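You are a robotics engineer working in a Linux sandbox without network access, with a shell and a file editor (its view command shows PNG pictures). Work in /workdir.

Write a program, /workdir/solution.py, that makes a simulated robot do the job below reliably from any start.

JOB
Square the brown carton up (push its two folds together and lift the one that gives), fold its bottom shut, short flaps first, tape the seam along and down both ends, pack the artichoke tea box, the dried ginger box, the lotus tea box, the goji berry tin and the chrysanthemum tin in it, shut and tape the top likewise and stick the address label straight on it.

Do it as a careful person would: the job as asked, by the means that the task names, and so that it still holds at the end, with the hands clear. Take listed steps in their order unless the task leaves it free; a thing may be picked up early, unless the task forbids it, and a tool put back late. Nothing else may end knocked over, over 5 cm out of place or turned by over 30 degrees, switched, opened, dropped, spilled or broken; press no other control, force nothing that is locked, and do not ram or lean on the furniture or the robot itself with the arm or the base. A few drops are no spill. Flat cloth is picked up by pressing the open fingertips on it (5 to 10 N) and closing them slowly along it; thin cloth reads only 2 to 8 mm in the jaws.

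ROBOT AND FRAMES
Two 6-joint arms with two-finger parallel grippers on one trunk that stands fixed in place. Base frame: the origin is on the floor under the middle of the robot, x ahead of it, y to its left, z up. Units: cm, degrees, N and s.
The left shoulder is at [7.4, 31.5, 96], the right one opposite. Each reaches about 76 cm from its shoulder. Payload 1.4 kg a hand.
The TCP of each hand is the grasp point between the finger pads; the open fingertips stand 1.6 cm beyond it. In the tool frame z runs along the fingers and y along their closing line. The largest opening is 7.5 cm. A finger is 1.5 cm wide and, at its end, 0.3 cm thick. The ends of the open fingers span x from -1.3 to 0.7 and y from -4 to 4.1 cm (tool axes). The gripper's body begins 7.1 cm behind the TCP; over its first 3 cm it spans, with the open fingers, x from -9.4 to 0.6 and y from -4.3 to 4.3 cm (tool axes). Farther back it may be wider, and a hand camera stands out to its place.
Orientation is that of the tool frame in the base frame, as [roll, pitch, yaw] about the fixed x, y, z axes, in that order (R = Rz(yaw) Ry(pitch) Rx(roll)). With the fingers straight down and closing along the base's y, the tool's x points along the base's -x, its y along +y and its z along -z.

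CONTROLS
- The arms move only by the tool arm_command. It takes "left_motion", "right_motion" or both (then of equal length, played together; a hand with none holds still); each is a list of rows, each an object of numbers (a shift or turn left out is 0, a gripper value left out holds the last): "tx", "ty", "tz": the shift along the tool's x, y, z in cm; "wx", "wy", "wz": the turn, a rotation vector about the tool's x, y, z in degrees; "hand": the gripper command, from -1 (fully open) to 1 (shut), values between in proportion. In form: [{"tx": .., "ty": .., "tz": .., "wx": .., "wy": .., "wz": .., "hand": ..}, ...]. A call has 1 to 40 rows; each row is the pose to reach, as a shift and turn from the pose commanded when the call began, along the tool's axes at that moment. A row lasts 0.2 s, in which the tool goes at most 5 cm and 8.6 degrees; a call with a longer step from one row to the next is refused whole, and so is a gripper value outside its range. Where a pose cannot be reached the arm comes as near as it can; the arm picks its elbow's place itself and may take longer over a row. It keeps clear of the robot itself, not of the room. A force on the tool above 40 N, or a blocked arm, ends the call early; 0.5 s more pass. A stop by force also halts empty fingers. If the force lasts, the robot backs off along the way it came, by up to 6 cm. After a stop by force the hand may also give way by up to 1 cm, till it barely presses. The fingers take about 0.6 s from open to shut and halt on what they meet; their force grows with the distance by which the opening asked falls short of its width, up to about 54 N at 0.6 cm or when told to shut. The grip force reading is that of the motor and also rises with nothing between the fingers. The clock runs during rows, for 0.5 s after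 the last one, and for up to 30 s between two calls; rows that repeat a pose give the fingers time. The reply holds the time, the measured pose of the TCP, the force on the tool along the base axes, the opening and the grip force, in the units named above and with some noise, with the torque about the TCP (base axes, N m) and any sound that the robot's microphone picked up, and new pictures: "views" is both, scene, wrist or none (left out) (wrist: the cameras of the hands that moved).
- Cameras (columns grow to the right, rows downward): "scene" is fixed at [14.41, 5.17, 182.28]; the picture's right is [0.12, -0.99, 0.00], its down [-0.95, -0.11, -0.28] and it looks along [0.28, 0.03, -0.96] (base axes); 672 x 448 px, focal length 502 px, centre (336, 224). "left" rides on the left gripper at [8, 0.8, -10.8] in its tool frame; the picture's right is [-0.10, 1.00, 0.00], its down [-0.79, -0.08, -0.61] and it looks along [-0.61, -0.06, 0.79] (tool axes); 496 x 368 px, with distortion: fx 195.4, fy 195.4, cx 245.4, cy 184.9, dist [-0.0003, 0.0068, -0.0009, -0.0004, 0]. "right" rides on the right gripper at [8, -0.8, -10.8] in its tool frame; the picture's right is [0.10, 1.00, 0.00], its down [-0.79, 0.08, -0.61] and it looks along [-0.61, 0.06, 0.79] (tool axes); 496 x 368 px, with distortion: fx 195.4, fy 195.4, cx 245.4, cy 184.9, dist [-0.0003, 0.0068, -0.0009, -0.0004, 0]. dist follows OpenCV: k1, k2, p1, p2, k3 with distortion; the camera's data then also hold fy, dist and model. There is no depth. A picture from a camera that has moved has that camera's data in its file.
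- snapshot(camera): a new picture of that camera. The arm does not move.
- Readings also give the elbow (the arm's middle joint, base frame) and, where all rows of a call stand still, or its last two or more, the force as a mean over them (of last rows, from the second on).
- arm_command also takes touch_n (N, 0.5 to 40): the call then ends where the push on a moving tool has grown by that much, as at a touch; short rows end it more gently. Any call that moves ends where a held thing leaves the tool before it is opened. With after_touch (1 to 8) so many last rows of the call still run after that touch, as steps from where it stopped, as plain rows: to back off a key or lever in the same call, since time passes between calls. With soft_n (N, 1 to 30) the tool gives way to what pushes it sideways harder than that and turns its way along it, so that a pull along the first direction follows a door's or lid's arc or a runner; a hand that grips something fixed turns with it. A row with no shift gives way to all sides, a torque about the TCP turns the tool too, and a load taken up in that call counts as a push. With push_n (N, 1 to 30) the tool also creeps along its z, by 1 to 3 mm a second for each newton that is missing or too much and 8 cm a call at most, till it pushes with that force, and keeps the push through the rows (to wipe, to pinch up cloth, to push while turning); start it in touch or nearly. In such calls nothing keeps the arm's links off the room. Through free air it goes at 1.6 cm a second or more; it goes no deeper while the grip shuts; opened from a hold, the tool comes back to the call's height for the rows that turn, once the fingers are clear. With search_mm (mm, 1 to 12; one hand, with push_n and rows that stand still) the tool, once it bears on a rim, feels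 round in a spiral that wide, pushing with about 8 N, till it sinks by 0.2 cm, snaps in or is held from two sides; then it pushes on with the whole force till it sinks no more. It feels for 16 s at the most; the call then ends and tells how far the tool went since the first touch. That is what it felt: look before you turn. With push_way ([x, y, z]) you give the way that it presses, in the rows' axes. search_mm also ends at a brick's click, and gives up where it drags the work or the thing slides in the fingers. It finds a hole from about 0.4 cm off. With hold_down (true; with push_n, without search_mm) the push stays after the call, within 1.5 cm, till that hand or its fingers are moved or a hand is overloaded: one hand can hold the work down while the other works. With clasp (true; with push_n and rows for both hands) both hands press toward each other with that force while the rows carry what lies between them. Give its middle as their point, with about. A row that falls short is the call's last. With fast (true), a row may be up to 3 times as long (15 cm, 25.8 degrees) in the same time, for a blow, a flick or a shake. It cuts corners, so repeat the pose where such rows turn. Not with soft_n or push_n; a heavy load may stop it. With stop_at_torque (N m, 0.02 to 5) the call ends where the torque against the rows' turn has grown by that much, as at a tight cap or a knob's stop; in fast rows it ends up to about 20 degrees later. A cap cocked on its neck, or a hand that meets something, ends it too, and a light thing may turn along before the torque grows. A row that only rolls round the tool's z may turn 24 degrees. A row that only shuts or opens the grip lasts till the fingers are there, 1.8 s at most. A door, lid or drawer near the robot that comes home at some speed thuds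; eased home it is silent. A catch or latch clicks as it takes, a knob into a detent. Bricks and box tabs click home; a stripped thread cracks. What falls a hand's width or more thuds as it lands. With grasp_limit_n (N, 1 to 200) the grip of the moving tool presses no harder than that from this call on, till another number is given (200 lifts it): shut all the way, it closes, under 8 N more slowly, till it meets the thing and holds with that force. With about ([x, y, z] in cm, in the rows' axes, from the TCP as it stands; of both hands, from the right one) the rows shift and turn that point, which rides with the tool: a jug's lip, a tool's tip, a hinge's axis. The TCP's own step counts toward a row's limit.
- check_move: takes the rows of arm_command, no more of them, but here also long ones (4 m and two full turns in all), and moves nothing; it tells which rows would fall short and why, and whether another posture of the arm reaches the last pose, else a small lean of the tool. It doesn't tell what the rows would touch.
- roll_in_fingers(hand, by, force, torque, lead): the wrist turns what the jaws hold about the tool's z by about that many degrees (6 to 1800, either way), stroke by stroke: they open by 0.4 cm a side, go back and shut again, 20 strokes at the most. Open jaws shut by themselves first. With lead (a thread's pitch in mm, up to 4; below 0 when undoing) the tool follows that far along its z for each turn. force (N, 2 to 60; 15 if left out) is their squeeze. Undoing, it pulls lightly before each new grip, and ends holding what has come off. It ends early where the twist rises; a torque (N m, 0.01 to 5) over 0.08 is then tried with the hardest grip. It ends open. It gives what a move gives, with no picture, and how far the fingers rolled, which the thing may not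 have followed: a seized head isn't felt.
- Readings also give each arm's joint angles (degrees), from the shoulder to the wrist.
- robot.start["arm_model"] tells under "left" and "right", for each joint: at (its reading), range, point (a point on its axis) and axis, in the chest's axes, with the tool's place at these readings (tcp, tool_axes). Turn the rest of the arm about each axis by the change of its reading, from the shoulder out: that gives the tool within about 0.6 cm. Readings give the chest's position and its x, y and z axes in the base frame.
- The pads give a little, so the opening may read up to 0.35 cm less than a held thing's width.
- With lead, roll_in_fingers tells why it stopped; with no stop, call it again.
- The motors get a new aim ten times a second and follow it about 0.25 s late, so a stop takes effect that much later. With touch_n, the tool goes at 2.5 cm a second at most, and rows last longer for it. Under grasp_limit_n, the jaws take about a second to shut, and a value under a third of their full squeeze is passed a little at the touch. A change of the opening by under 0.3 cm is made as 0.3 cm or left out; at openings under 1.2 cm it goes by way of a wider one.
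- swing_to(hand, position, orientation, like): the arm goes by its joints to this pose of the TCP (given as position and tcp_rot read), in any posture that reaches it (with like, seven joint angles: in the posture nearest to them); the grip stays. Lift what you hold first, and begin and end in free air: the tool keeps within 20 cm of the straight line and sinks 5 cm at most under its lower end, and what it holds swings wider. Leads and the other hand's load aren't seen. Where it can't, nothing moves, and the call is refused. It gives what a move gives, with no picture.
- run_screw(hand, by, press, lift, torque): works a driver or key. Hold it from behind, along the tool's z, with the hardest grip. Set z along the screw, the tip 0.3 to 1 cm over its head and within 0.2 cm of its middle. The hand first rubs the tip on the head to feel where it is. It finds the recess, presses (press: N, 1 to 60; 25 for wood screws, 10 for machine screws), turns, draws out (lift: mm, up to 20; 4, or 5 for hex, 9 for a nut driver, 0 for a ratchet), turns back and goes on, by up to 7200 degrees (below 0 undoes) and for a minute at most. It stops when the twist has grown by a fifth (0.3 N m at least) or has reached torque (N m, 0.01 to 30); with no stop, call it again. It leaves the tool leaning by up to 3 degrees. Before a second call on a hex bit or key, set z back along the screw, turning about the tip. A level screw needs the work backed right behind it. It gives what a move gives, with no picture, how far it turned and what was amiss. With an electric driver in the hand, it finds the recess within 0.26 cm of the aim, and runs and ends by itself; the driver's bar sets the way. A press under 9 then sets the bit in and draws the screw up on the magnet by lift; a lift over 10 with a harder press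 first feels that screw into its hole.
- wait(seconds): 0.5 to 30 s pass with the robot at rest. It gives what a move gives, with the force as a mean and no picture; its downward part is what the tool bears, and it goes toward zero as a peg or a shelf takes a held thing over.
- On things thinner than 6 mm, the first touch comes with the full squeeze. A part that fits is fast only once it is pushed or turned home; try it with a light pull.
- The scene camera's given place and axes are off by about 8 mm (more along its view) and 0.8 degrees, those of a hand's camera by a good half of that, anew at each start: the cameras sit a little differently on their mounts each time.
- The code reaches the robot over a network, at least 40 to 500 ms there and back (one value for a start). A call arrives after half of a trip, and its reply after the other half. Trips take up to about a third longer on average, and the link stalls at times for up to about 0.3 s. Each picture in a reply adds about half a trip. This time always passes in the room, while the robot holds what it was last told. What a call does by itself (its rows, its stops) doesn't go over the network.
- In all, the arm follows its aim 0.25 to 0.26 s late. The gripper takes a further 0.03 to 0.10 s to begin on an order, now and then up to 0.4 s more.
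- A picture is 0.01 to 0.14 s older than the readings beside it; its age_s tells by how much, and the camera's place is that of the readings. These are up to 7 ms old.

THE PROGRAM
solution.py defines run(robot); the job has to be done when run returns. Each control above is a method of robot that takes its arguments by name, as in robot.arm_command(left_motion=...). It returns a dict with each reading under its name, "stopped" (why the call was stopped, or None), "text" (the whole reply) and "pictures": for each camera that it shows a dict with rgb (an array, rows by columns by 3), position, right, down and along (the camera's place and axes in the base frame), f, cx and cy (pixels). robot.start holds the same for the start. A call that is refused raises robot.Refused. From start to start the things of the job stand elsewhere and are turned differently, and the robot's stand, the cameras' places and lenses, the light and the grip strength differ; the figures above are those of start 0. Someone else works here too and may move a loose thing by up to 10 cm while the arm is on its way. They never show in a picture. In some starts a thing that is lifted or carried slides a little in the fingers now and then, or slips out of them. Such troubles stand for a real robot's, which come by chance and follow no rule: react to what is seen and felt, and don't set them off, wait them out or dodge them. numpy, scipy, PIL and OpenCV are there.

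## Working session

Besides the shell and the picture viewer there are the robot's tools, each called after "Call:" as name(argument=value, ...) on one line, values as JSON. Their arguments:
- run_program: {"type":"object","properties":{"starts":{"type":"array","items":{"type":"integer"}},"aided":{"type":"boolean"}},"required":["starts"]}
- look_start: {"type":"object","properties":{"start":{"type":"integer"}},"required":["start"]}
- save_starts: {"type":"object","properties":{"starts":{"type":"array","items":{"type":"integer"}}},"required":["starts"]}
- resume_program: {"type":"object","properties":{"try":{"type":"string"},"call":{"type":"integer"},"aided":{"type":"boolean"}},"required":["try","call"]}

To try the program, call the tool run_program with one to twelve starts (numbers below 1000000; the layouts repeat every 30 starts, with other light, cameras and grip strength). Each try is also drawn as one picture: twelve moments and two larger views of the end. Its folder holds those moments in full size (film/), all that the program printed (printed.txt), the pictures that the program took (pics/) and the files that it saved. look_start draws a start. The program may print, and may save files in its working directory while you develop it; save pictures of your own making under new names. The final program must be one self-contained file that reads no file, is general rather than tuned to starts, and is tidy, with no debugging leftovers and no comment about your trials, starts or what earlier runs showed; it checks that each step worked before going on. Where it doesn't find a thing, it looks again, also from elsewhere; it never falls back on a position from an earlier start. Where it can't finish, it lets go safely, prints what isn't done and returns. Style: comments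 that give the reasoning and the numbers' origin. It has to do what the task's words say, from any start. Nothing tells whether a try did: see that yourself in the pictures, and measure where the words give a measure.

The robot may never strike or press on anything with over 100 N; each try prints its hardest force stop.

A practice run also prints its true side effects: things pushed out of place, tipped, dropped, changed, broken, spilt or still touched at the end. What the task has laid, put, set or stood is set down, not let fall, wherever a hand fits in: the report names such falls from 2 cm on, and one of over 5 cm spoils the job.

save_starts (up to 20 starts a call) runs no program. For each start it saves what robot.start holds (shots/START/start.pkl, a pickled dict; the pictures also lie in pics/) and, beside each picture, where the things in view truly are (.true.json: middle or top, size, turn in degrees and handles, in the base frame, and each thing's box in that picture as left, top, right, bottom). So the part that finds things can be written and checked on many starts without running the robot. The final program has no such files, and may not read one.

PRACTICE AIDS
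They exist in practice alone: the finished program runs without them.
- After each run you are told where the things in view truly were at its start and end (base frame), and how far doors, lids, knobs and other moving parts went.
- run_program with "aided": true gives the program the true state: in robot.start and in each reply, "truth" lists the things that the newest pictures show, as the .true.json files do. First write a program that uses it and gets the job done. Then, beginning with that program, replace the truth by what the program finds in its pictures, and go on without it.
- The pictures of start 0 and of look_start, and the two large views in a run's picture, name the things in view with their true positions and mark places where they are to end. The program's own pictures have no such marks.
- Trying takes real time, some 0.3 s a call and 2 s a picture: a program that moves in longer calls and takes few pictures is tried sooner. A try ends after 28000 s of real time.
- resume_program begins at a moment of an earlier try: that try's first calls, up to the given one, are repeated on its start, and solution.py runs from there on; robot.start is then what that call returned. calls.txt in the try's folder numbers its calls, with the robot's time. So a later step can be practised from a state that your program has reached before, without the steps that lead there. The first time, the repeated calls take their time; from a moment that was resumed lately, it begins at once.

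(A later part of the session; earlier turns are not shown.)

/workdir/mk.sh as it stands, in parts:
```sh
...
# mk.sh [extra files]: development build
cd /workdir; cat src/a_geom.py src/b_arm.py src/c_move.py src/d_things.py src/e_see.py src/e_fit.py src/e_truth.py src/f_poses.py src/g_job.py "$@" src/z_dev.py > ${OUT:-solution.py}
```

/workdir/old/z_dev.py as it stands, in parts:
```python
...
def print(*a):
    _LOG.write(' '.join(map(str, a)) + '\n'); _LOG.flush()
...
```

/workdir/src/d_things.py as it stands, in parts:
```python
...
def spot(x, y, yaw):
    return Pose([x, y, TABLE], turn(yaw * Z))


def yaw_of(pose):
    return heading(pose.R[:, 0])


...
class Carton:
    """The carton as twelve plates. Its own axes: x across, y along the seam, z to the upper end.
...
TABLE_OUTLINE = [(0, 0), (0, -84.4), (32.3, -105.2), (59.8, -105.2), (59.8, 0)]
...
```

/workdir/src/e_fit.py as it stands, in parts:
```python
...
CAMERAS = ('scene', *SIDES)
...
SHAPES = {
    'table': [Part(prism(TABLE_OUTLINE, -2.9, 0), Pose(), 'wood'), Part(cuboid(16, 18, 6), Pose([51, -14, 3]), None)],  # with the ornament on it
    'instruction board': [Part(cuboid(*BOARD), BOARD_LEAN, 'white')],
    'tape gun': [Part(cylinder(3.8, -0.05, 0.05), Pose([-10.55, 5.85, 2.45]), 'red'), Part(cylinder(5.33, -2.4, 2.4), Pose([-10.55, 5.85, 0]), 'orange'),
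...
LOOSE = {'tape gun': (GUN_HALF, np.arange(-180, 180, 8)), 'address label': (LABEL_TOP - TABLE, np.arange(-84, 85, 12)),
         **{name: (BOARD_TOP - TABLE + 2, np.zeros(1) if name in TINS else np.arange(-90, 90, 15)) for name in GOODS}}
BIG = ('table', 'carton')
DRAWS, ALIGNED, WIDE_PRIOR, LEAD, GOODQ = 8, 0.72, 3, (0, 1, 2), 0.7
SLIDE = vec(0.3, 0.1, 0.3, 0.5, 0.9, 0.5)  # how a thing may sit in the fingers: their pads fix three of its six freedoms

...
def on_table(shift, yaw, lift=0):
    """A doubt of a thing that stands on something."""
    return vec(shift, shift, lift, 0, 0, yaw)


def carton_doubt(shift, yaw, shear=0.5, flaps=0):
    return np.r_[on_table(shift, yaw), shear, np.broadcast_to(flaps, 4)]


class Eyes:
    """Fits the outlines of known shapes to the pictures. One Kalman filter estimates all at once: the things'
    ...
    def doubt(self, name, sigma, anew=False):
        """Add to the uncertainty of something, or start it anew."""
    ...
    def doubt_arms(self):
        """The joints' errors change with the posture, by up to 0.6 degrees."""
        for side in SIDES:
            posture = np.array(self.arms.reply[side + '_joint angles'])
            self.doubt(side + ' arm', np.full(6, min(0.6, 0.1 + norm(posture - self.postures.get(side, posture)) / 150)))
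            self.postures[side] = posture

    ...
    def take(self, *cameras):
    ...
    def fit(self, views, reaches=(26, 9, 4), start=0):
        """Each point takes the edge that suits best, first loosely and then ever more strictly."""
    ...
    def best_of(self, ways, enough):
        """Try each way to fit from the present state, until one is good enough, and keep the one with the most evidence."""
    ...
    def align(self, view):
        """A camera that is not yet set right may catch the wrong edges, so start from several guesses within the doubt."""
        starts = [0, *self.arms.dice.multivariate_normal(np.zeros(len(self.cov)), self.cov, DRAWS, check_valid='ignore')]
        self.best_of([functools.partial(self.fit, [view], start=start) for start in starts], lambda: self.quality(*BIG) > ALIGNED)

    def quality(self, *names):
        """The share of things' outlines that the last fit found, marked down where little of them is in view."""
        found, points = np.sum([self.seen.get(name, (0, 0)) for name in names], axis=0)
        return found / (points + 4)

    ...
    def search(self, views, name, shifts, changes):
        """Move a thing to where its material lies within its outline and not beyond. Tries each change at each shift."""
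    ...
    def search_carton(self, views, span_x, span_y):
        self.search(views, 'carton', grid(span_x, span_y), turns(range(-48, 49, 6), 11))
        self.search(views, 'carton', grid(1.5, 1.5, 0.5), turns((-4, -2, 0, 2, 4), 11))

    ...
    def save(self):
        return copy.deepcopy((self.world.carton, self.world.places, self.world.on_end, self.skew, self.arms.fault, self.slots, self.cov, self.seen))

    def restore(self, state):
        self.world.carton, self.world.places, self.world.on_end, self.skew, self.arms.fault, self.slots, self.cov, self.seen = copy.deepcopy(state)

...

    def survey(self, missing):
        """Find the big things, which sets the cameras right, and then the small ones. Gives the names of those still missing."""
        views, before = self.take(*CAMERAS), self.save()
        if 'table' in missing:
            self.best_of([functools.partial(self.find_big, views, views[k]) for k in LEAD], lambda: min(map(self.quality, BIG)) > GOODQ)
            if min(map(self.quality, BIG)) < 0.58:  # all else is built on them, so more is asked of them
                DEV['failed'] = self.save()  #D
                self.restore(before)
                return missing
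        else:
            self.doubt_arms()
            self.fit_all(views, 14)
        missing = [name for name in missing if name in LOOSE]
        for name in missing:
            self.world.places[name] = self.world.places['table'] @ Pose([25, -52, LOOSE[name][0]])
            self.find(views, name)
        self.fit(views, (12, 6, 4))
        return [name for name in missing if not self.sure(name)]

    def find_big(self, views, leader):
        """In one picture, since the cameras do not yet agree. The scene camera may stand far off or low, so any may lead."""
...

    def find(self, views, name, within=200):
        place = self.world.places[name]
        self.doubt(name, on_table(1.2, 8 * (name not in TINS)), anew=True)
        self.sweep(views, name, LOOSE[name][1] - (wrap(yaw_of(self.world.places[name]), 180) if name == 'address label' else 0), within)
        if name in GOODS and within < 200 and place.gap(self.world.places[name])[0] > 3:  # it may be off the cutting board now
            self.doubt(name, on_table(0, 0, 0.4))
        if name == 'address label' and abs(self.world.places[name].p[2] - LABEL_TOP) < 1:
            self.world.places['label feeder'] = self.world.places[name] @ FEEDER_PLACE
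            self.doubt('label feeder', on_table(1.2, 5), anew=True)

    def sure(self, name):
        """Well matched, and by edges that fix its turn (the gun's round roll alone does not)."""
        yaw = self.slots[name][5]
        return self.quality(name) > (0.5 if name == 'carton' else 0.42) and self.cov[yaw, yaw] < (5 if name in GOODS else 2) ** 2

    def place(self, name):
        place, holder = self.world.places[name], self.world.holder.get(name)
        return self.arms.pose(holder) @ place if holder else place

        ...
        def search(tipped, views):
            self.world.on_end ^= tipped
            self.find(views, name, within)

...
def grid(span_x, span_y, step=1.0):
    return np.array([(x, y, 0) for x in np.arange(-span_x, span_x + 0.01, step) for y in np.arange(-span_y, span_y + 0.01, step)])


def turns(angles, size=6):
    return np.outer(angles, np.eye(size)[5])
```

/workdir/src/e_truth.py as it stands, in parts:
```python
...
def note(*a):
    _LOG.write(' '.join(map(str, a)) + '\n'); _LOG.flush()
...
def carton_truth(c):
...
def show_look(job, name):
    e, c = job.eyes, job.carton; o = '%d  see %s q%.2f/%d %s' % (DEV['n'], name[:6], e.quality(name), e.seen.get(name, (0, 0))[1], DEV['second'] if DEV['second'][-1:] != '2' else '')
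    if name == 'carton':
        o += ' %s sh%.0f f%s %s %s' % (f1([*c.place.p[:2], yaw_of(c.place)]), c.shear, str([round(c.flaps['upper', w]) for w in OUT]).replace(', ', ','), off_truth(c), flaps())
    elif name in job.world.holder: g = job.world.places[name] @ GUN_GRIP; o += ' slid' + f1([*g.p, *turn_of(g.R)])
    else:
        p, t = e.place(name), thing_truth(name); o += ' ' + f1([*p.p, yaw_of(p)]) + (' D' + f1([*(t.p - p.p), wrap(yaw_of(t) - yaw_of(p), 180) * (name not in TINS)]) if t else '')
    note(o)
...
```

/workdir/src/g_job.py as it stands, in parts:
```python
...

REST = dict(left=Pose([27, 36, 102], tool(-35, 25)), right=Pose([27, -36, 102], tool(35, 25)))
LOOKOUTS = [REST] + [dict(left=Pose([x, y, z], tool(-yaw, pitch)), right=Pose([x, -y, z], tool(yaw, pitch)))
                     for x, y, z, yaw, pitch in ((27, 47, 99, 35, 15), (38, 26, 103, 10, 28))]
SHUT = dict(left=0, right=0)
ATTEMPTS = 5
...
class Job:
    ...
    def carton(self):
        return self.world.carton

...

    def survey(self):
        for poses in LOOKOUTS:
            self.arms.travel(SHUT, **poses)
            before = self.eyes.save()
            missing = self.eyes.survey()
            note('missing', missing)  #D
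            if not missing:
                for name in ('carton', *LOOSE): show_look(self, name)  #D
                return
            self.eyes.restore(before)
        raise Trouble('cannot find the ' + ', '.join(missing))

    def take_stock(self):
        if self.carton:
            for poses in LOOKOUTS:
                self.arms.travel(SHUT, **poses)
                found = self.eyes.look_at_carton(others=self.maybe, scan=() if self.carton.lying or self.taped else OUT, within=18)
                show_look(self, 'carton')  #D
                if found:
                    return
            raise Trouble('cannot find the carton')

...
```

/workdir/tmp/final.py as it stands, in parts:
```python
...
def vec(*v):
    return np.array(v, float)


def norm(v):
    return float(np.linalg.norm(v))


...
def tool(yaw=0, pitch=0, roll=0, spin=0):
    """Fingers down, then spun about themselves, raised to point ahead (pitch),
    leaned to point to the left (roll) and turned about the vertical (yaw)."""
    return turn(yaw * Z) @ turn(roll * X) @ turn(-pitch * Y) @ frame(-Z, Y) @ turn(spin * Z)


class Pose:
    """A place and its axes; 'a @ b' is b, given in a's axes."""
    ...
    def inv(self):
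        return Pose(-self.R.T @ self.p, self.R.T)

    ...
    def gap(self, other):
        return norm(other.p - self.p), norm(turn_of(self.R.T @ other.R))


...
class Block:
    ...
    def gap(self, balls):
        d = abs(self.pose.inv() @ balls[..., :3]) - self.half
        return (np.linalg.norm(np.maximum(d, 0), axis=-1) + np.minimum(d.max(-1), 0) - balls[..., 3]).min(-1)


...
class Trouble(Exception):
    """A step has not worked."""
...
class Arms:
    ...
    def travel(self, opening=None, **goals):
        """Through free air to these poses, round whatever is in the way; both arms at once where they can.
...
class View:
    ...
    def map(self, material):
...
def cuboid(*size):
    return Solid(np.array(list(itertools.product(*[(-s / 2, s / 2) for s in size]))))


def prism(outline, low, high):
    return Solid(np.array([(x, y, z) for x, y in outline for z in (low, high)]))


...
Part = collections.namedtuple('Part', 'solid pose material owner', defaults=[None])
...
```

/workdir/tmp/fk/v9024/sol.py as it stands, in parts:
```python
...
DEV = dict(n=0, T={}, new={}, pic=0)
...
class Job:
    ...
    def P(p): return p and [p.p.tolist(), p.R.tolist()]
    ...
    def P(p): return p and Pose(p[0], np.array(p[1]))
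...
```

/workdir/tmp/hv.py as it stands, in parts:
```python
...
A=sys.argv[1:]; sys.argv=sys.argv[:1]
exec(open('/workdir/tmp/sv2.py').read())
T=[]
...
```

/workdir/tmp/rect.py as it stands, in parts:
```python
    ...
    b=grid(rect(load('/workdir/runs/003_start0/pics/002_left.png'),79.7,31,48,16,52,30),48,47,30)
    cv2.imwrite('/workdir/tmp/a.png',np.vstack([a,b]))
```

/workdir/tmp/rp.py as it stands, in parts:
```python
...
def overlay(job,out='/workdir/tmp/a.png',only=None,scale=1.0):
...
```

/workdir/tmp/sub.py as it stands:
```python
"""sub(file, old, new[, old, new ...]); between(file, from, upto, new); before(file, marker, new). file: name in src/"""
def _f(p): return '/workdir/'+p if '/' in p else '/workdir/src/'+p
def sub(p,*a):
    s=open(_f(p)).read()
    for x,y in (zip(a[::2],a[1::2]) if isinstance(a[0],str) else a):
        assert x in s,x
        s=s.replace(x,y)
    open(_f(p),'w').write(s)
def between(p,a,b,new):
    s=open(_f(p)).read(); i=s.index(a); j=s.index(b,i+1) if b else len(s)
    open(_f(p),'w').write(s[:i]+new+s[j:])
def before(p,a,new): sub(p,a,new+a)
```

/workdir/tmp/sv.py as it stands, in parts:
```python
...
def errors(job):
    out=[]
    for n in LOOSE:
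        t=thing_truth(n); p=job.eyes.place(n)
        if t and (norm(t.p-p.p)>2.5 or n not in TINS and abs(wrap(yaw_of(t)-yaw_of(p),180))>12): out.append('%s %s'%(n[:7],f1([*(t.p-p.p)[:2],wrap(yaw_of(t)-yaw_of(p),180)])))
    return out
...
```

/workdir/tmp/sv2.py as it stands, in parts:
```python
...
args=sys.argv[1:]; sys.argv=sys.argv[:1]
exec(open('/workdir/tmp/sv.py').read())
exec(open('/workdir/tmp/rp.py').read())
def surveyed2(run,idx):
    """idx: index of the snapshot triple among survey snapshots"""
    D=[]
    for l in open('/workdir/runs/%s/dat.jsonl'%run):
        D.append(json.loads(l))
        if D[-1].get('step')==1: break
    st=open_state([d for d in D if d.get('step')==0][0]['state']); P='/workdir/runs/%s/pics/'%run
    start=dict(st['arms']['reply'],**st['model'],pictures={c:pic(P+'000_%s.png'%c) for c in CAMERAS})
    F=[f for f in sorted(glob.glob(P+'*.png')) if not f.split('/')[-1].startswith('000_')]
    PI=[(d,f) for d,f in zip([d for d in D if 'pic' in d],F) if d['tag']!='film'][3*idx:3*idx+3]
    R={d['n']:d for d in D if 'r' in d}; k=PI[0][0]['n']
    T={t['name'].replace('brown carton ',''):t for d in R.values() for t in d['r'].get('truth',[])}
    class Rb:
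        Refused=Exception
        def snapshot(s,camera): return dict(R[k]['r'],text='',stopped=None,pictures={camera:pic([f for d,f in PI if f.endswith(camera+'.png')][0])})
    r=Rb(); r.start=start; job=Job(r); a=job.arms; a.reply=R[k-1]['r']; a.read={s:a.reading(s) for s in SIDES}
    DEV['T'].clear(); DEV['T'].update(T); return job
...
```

```bash
cd /workdir; python3 - <<'P'
import sys; sys.path.insert(0,'/workdir/tmp')
from sub import *
between('e_fit.py','    def survey(self, missing):','    def find(self, views','''    def find_big(self):
        """The table and the carton, which sets the cameras right. The scene camera may stand far off or low, so any may lead."""
        views, before = self.take(*CAMERAS), self.save()
        self.best_of([functools.partial(self.find_big_by, view, views) for view in views], lambda: min(map(self.quality, BIG)) > 0.72)
        found = min(map(self.quality, BIG)) > 0.58  # all else is built on them, so more is asked of them
        DEV['failed'] = self.save()  #D
        if not found:
            self.restore(before)
        return found

    def find_big_by(self, leader, views):
        world = self.world
        world.places['table'] = spot(28, 50, 0)
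        self.doubt('table', on_table(6, 1.5), anew=True)
        self.search([leader], 'table', grid(16, 16), turns((0,)))
        self.find_board([leader])
        world.carton = Carton(world.places['table'] @ Pose([16, -52, 0]))
        self.doubt('carton', carton_doubt(4.5, 5), anew=True)
        self.search_carton([leader], 16, 32)
        self.fit([leader])
        for view in views[::-1]:
            if view is not leader:
                self.align(view)
        self.find_board(views)
        self.fit(views, (8, 4))

    def find_board(self, views):
        """It is as white as the wall, and shows little more than its foot."""
        self.world.places['instruction board'] = self.world.places['table'] @ Pose([38, -52, 0])
        self.doubt('instruction board', on_table(2, 4), anew=True)
        self.search(views, 'instruction board', grid(6, 12), turns(range(-16, 17, 4)))

    def find_small(self, names):
        """Gives the names of those not found."""
        views = self.take(*CAMERAS)
        self.doubt_arms()
        self.fit(views, (14, 8, 4))
        for name in names:
            self.world.places[name] = self.world.places['table'] @ Pose([25, -52, LOOSE[name][0]])
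            self.find(views, name)
        self.fit(views, (12, 6, 4))
        return [name for name in names if not self.sure(name)]

''')
sub('e_fit.py',"DRAWS, ALIGNED, WIDE_PRIOR, LEAD, GOODQ = 8, 0.72, 3, (0, 1, 2), 0.7\n","",
"self.cov, DRAWS,","self.cov, 8,","> ALIGNED","> 0.72",
"""    'table': [Part(prism(TABLE_OUTLINE, -2.9, 0), Pose(), 'wood'), Part(cuboid(16, 18, 6), Pose([51, -14, 3]), None)],  # with the ornament on it
""","""    'table': [Part(prism(TABLE_OUTLINE, -2.9, 0), Pose(), 'wood'),  # with the ornament on it and the water cooler beside it
              Part(cuboid(16, 18, 6), Pose([51, -14, 3]), None), Part(cuboid(31, 30, 52), Pose([45, 18, 0]), None)],
""")
between('g_job.py','    def survey(self):','    def take_stock(self):','''    def survey(self):
        """The big things show best from high up, and the small ones from farther back."""
        before, missing = self.eyes.save(), BIG
        for poses in (OVERVIEW, *LOOKOUTS):
            self.arms.travel(SHUT, **poses)
            if self.eyes.find_big():
                missing = LOOSE
                break
            note('missing', missing)  #D
        for poses in LOOKOUTS * (missing is LOOSE):
            self.arms.travel(SHUT, **poses)
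            missing = self.eyes.find_small(missing)
            note('missing', missing)  #D
            if not missing:
                for name in ('carton', *LOOSE): show_look(self, name)  #D
                return
        self.eyes.restore(before)
        raise Trouble('cannot find the ' + ', '.join(missing))

''')
between('g_job.py','REST = dict(','SHUT = dict(','''def mirrored(x, y, z, yaw, pitch):
    return dict(left=Pose([x, y, z], tool(-yaw, pitch)), right=Pose([x, -y, z], tool(yaw, pitch)))


REST, OVERVIEW = mirrored(27, 36, 102, 35, 25), mirrored(30, 24, 107, 15, 22)
LOOKOUTS = [REST, mirrored(27, 47, 99, 35, 15), mirrored(38, 26, 103, 10, 28)]
''')
P
cat > tmp/sv3.py <<'P'
"""python3 tmp/sv3.py 'GLOB' BIG SMALL [v]: lookout indices"""
import sys
A=sys.argv[1:]; sys.argv=sys.argv[:1]
exec(open('/workdir/tmp/sv2.py').read())
exec(os.environ.get('SET',''),vars(S))
BD={13:(38.4,-55,0),25:(36.5,-55.4,2.2),28:(38.5,-55,0),2:(38.5,-55,0),3:(38.4,-55,0),7:(37.2,-55.6,5.3),12:(38.4,-55,0),16:(38.5,-55,0),22:(38.5,-55,0),6:(37.1,-55.6,-.8),18:(36.5,-54.2,-2.8)}
def at(job,run,i):
    Eyes.__init__,init=(lambda s,*a:None),Eyes.__init__
    j=surveyed2(run,i); Eyes.__init__=init
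    job.eyes.robot=j.arms.robot; job.arms.reply=j.arms.reply; job.arms.read=j.arms.read
def line(job,run):
    e=job.eyes; d=job.carton.place.gap(carton_truth(job.carton).place); P=job.world.places; b=P['table'].inv()@P['instruction board']; k=int(run.split('start')[1])%30
    bd=vec(*b.p[:2],yaw_of(b))-BD[k] if k in BD else vec(*b.p[:2],yaw_of(b))-(37.8,-55.5,0)
    return '%.2f %.2f d%.1f/%.0f b%.1f/%.0f'%(e.quality('table'),e.quality('carton'),*d,norm(bd[:2]),bd[2])
for run in [os.path.basename(f) for g in A[0].split() for f in sorted(glob.glob('/workdir/runs/'+g))]:
    o=run[-8:].replace('start','').ljust(5)
    try: job=surveyed2(run,int(A[1][0]))
    except IndexError: continue
    t0=time.process_time(); e=job.eyes
    for i in map(int,A[1]):
        at(job,run,i); ok=e.find_big()
        if ok: break
        s=e.save(); e.restore(DEV['failed']); o+=' | BIG '+line(job,run); e.restore(s)
    if ok:
        o+=' | '+line(job,run); m=LOOSE
        for i in map(int,A[2]):
            at(job,run,i); m=e.find_small(m); o+=' | '+line(job,run)+' '+','.join(n[:4] for n in m)
            if not m: break
        o+=' '+' '.join(errors(job))
        if A[3:]: overlay(job,'/workdir/tmp/a.png')
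    print(o,'%.0fs'%(time.process_time()-t0),flush=True)
P
cat > tmp/sv3.sh <<'P'
cd /workdir; (python3 tmp/sv3.py "${3:-071_start4* 071_start6[1-3]*}" $1 $2 > tmp/o1.txt 2>&1 & python3 tmp/sv3.py "${4:-071_start6[4-9]* 071_start7*}" $1 $2 > tmp/o2.txt 2>&1; wait); cat tmp/o1.txt tmp/o2.txt; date
P
bash tmp/sv3.sh 4012 012;  bash tmp/sv3.sh 3012 012; bash tmp/sv3.sh 012 012
```

```text
498   | 0.74 0.76 d0.3/1 b0.1/0 | 0.67 0.74 d0.5/1 b0.1/0   6s
613   | 0.81 0.86 d0.6/0 b0.3/-0 | 0.83 0.82 d0.4/0 b0.1/0   6s
625   | 0.83 0.77 d1.0/0 b0.4/0 | 0.78 0.79 d0.9/1 b0.3/0   5s
628   | 0.85 0.77 d0.3/0 b0.3/0 | 0.70 0.70 d0.7/2 b0.3/1 addr,arti | 0.69 0.68 d0.6/2 b0.3/1 addr,arti | 0.70 0.74 d0.6/2 b0.2/1   9s
632   | 0.83 0.77 d0.1/0 b0.2/-0 | 0.83 0.77 d0.9/2 b0.2/-0   4s
633   | 0.77 0.80 d0.3/0 b0.2/-0 | 0.77 0.75 d0.4/0 b0.1/0   4s
667   | 0.85 0.77 d0.3/0 b0.1/-0 | 0.84 0.74 d0.6/0 b0.1/-0   4s
672   | 0.80 0.76 d0.8/1 b0.2/-0 | 0.68 0.72 d1.1/1 b0.2/-0 addr | 0.65 0.74 d1.1/1 b0.2/-0 addr | 0.71 0.78 d1.1/1 b0.2/-0   10s
676   | 0.88 0.77 d0.6/0 b1.2/-2 | 0.70 0.72 d0.9/0 b1.1/-1 addr | 0.73 0.57 d0.9/0 b1.0/-1 addr | 0.89 0.75 d0.9/0 b1.0/-1   7s
682   | 0.75 0.76 d0.2/0 b0.1/-0 | 0.78 0.76 d0.7/0 b0.1/0   4s
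696   | 0.77 0.76 d0.6/1 b0.2/0 | 0.82 0.75 d0.6/0 b0.2/-0   9s
727   | 0.80 0.78 d0.1/0 b0.2/0 | 0.84 0.73 d0.7/0 b0.1/0   4s
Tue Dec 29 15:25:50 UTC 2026
498   | 0.70 0.77 d0.6/0 b0.1/0 | 0.68 0.75 d0.8/0 b0.2/0   9s
613   | 0.72 0.81 d1.0/2 b0.4/0 | 0.83 0.81 d0.7/1 b0.1/0   5s
625   | 0.83 0.77 d1.3/1 b0.2/0 | 0.77 0.66 d1.6/1 b0.3/0   4s
628   | BIG 0.34 0.73 d1.1/1 b5.5/2 | 0.66 0.69 d0.8/2 b0.8/1 | 0.69 0.73 d0.8/1 b0.4/1 drie | 0.68 0.73 d0.7/2 b0.4/1 drie | 0.68 0.72 d0.8/2 b0.1/1   19s
632   | 0.72 0.76 d0.2/1 b0.3/-0 | 0.83 0.77 d0.8/1 b0.2/-0   4s
633   | 0.65 0.76 d0.1/0 b0.2/0 | 0.79 0.75 d0.2/0 b0.1/0   8s
667   | 0.78 0.76 d0.3/0 b0.1/-0 | 0.84 0.74 d0.4/0 b0.1/-0   5s
672   | 0.74 0.72 d0.6/0 b0.2/-0 | 0.67 0.71 d1.1/1 b0.2/-0 addr | 0.64 0.74 d1.1/1 b0.2/-0 addr | 0.69 0.78 d1.0/1 b0.2/-0  lotus t (1.2 -2.1 87.1) 13s
676   | 0.84 0.77 d0.7/0 b0.3/-0 | 0.69 0.72 d1.0/0 b0.3/-0 addr | 0.74 0.77 d0.9/0 b0.1/-0 addr | 0.90 0.76 d0.9/0 b0.2/-0   8s
682   | 0.70 0.75 d1.2/1 b0.4/-0 | 0.73 0.70 d1.3/0 b0.3/-0 addr | 0.80 0.72 d1.5/0 b0.3/-0 addr | 0.75 0.71 d1.3/0 b0.2/-0   11s
696   | 0.74 0.76 d0.6/0 b0.3/0 | 0.84 0.77 d0.7/0 b0.1/-0   9s
727   | 0.74 0.74 d0.2/0 b0.2/0 | 0.85 0.75 d0.6/0 b0.1/0   4s
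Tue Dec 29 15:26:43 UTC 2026
498   | 0.61 0.64 d0.6/3 b0.2/0 | 0.62 0.61 d0.5/3 b0.2/0   9s
613   | 0.81 0.83 d0.8/0 b0.2/0 | 0.84 0.84 d0.8/0 b0.1/0   6s
625   | 0.75 0.78 d0.8/1 b0.2/0 | 0.79 0.79 d0.8/1 b0.2/0   5s
628   | 0.64 0.68 d0.7/1 b0.6/1 | 0.70 0.71 d0.6/1 b0.4/1  dried g (-0.0 0.7 54.5) 9s
632   | 0.81 0.71 d0.4/1 b0.2/0 | 0.85 0.76 d0.5/0 b0.2/0   7s
633   | 0.73 0.69 d0.5/1 b1.2/-2 | 0.77 0.73 d0.5/1 b1.1/-2   9s
667   | 0.79 0.75 d0.4/0 b0.1/-0 | 0.84 0.76 d0.3/0 b0.1/-0   6s
672   | BIG 0.49 0.65 d1.3/2 b1.5/1 | 0.61 0.64 d0.5/0 b1.1/-0 | 0.66 0.71 d0.5/1 b0.1/-0  lotus t (1.7 -1.8 86.6) 17s
676   | BIG 0.57 0.68 d1.1/0 b5.0/-4 | 0.73 0.75 d1.5/0 b0.3/0 | 0.69 0.73 d0.7/0 b0.2/-0 addr | 0.73 0.75 d0.7/0 b0.1/0 addr | 0.88 0.74 d0.7/0 b0.1/-0   17s
682   | 0.72 0.69 d1.0/0 b0.2/-1 | 0.77 0.75 d1.0/0 b0.1/-0 addr | 0.79 0.74 d0.7/0 b0.2/0 addr | 0.77 0.73 d0.6/0 b0.1/0   11s
696   | 0.75 0.77 d0.8/0 b0.2/0 | 0.80 0.78 d0.8/0 b0.3/1   4s
727   | 0.77 0.74 d0.6/0 b0.5/0 | 0.85 0.78 d0.5/0 b0.4/0   6s
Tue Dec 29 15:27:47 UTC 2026
```

```bash
cd /workdir; ls; ls src; wc -l src/*; md5sum solution.py old/final_061.py; cat mk.sh fin.sh fk.sh; cat tmp/sv3.sh
```

```text
__pycache__
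ex.sh
exp
fin.sh
fk.sh
lg.sh
mk.sh
old
pics
runs
shots
solution.py
src
start0
tmp
tr.sh
a_doc.py
a_geom.py
b_arm.py
c_move.py
d_things.py
e_fit.py
e_see.py
e_truth.py
f_poses.py
g_job.py
z_dev.py
z_run.py
     5 src/a_doc.py
   114 src/a_geom.py
   115 src/b_arm.py
   246 src/c_move.py
   171 src/d_things.py
   472 src/e_fit.py
   188 src/e_see.py
    75 src/e_truth.py
   208 src/f_poses.py
   992 src/g_job.py
    57 src/z_dev.py
    13 src/z_run.py
  2656 total
6e574cd8fe6d402d7017c47d67116180  solution.py
6e574cd8fe6d402d7017c47d67116180  old/final_061.py
#!/bin/bash
# mk.sh [extra files]: development build
cd /workdir; cat src/a_geom.py src/b_arm.py src/c_move.py src/d_things.py src/e_see.py src/e_fit.py src/e_truth.py src/f_poses.py src/g_job.py "$@" src/z_dev.py > ${OUT:-solution.py}
#!/bin/bash
# fin.sh : the final build, without the development layer
cd /workdir; cat src/a_doc.py src/a_geom.py src/b_arm.py src/c_move.py src/d_things.py src/e_see.py src/e_fit.py src/f_poses.py src/g_job.py src/z_run.py | grep -v '#D$' > ${OUT:-solution.py}
python3 - ${OUT:-solution.py} <<'P'
import sys,ast,builtins,re
src=open(sys.argv[1]).read(); t=ast.parse(src)
stored={n.id for n in ast.walk(t) if isinstance(n,ast.Name) and not isinstance(n.ctx,ast.Load)}|{n.name for n in ast.walk(t) if isinstance(n,(ast.FunctionDef,ast.ClassDef))}|{n.arg for n in ast.walk(t) if isinstance(n,ast.arg)}|{(a.asname or a.name) for n in ast.walk(t) if isinstance(n,(ast.Import,ast.ImportFrom)) for a in n.names}|{n.name for n in ast.walk(t) if isinstance(n,ast.ExceptHandler)}
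used={n.id for n in ast.walk(t) if isinstance(n,ast.Name) and isinstance(n.ctx,ast.Load)}|{n.attr for n in ast.walk(t) if isinstance(n,ast.Attribute) and isinstance(n.ctx,ast.Load)}
print('undefined:',{n.id for n in ast.walk(t) if isinstance(n,ast.Name)}-stored-set(dir(builtins)))
print('unused:',sorted(n for n in stored-used if n and not n.startswith('_')), 'lines',src.count('\n'),'longest',max(map(len,src.split('\n'))))
P
#!/bin/bash
cd /workdir; (python3 tmp/fake.py $1 -v > tmp/f1.txt 2>&1 &  python3 tmp/fake.py $2 -v > tmp/f2.txt 2>&1; wait); cat tmp/f1.txt tmp/f2.txt | grep -E "^[0-9]+ t|Error|Trouble|line " | sed 's/fold_long_f/FL/g; s/put_in/PI/g; s/put_gun_bac/PG/g; s/push_folds/PF/g; s/ [A-Za-z]*:arms=[2-9][.0-9]*//g; s/ PI:l.\(10x10x6\|8x5x4\)=0[.0-9]*//g' | cut -c1-${3:-250}
cd /workdir; (python3 tmp/sv3.py "${3:-071_start4* 071_start6[1-3]*}" $1 $2 > tmp/o1.txt 2>&1 & python3 tmp/sv3.py "${4:-071_start6[4-9]* 071_start7*}" $1 $2 > tmp/o2.txt 2>&1; wait); cat tmp/o1.txt tmp/o2.txt; date
```

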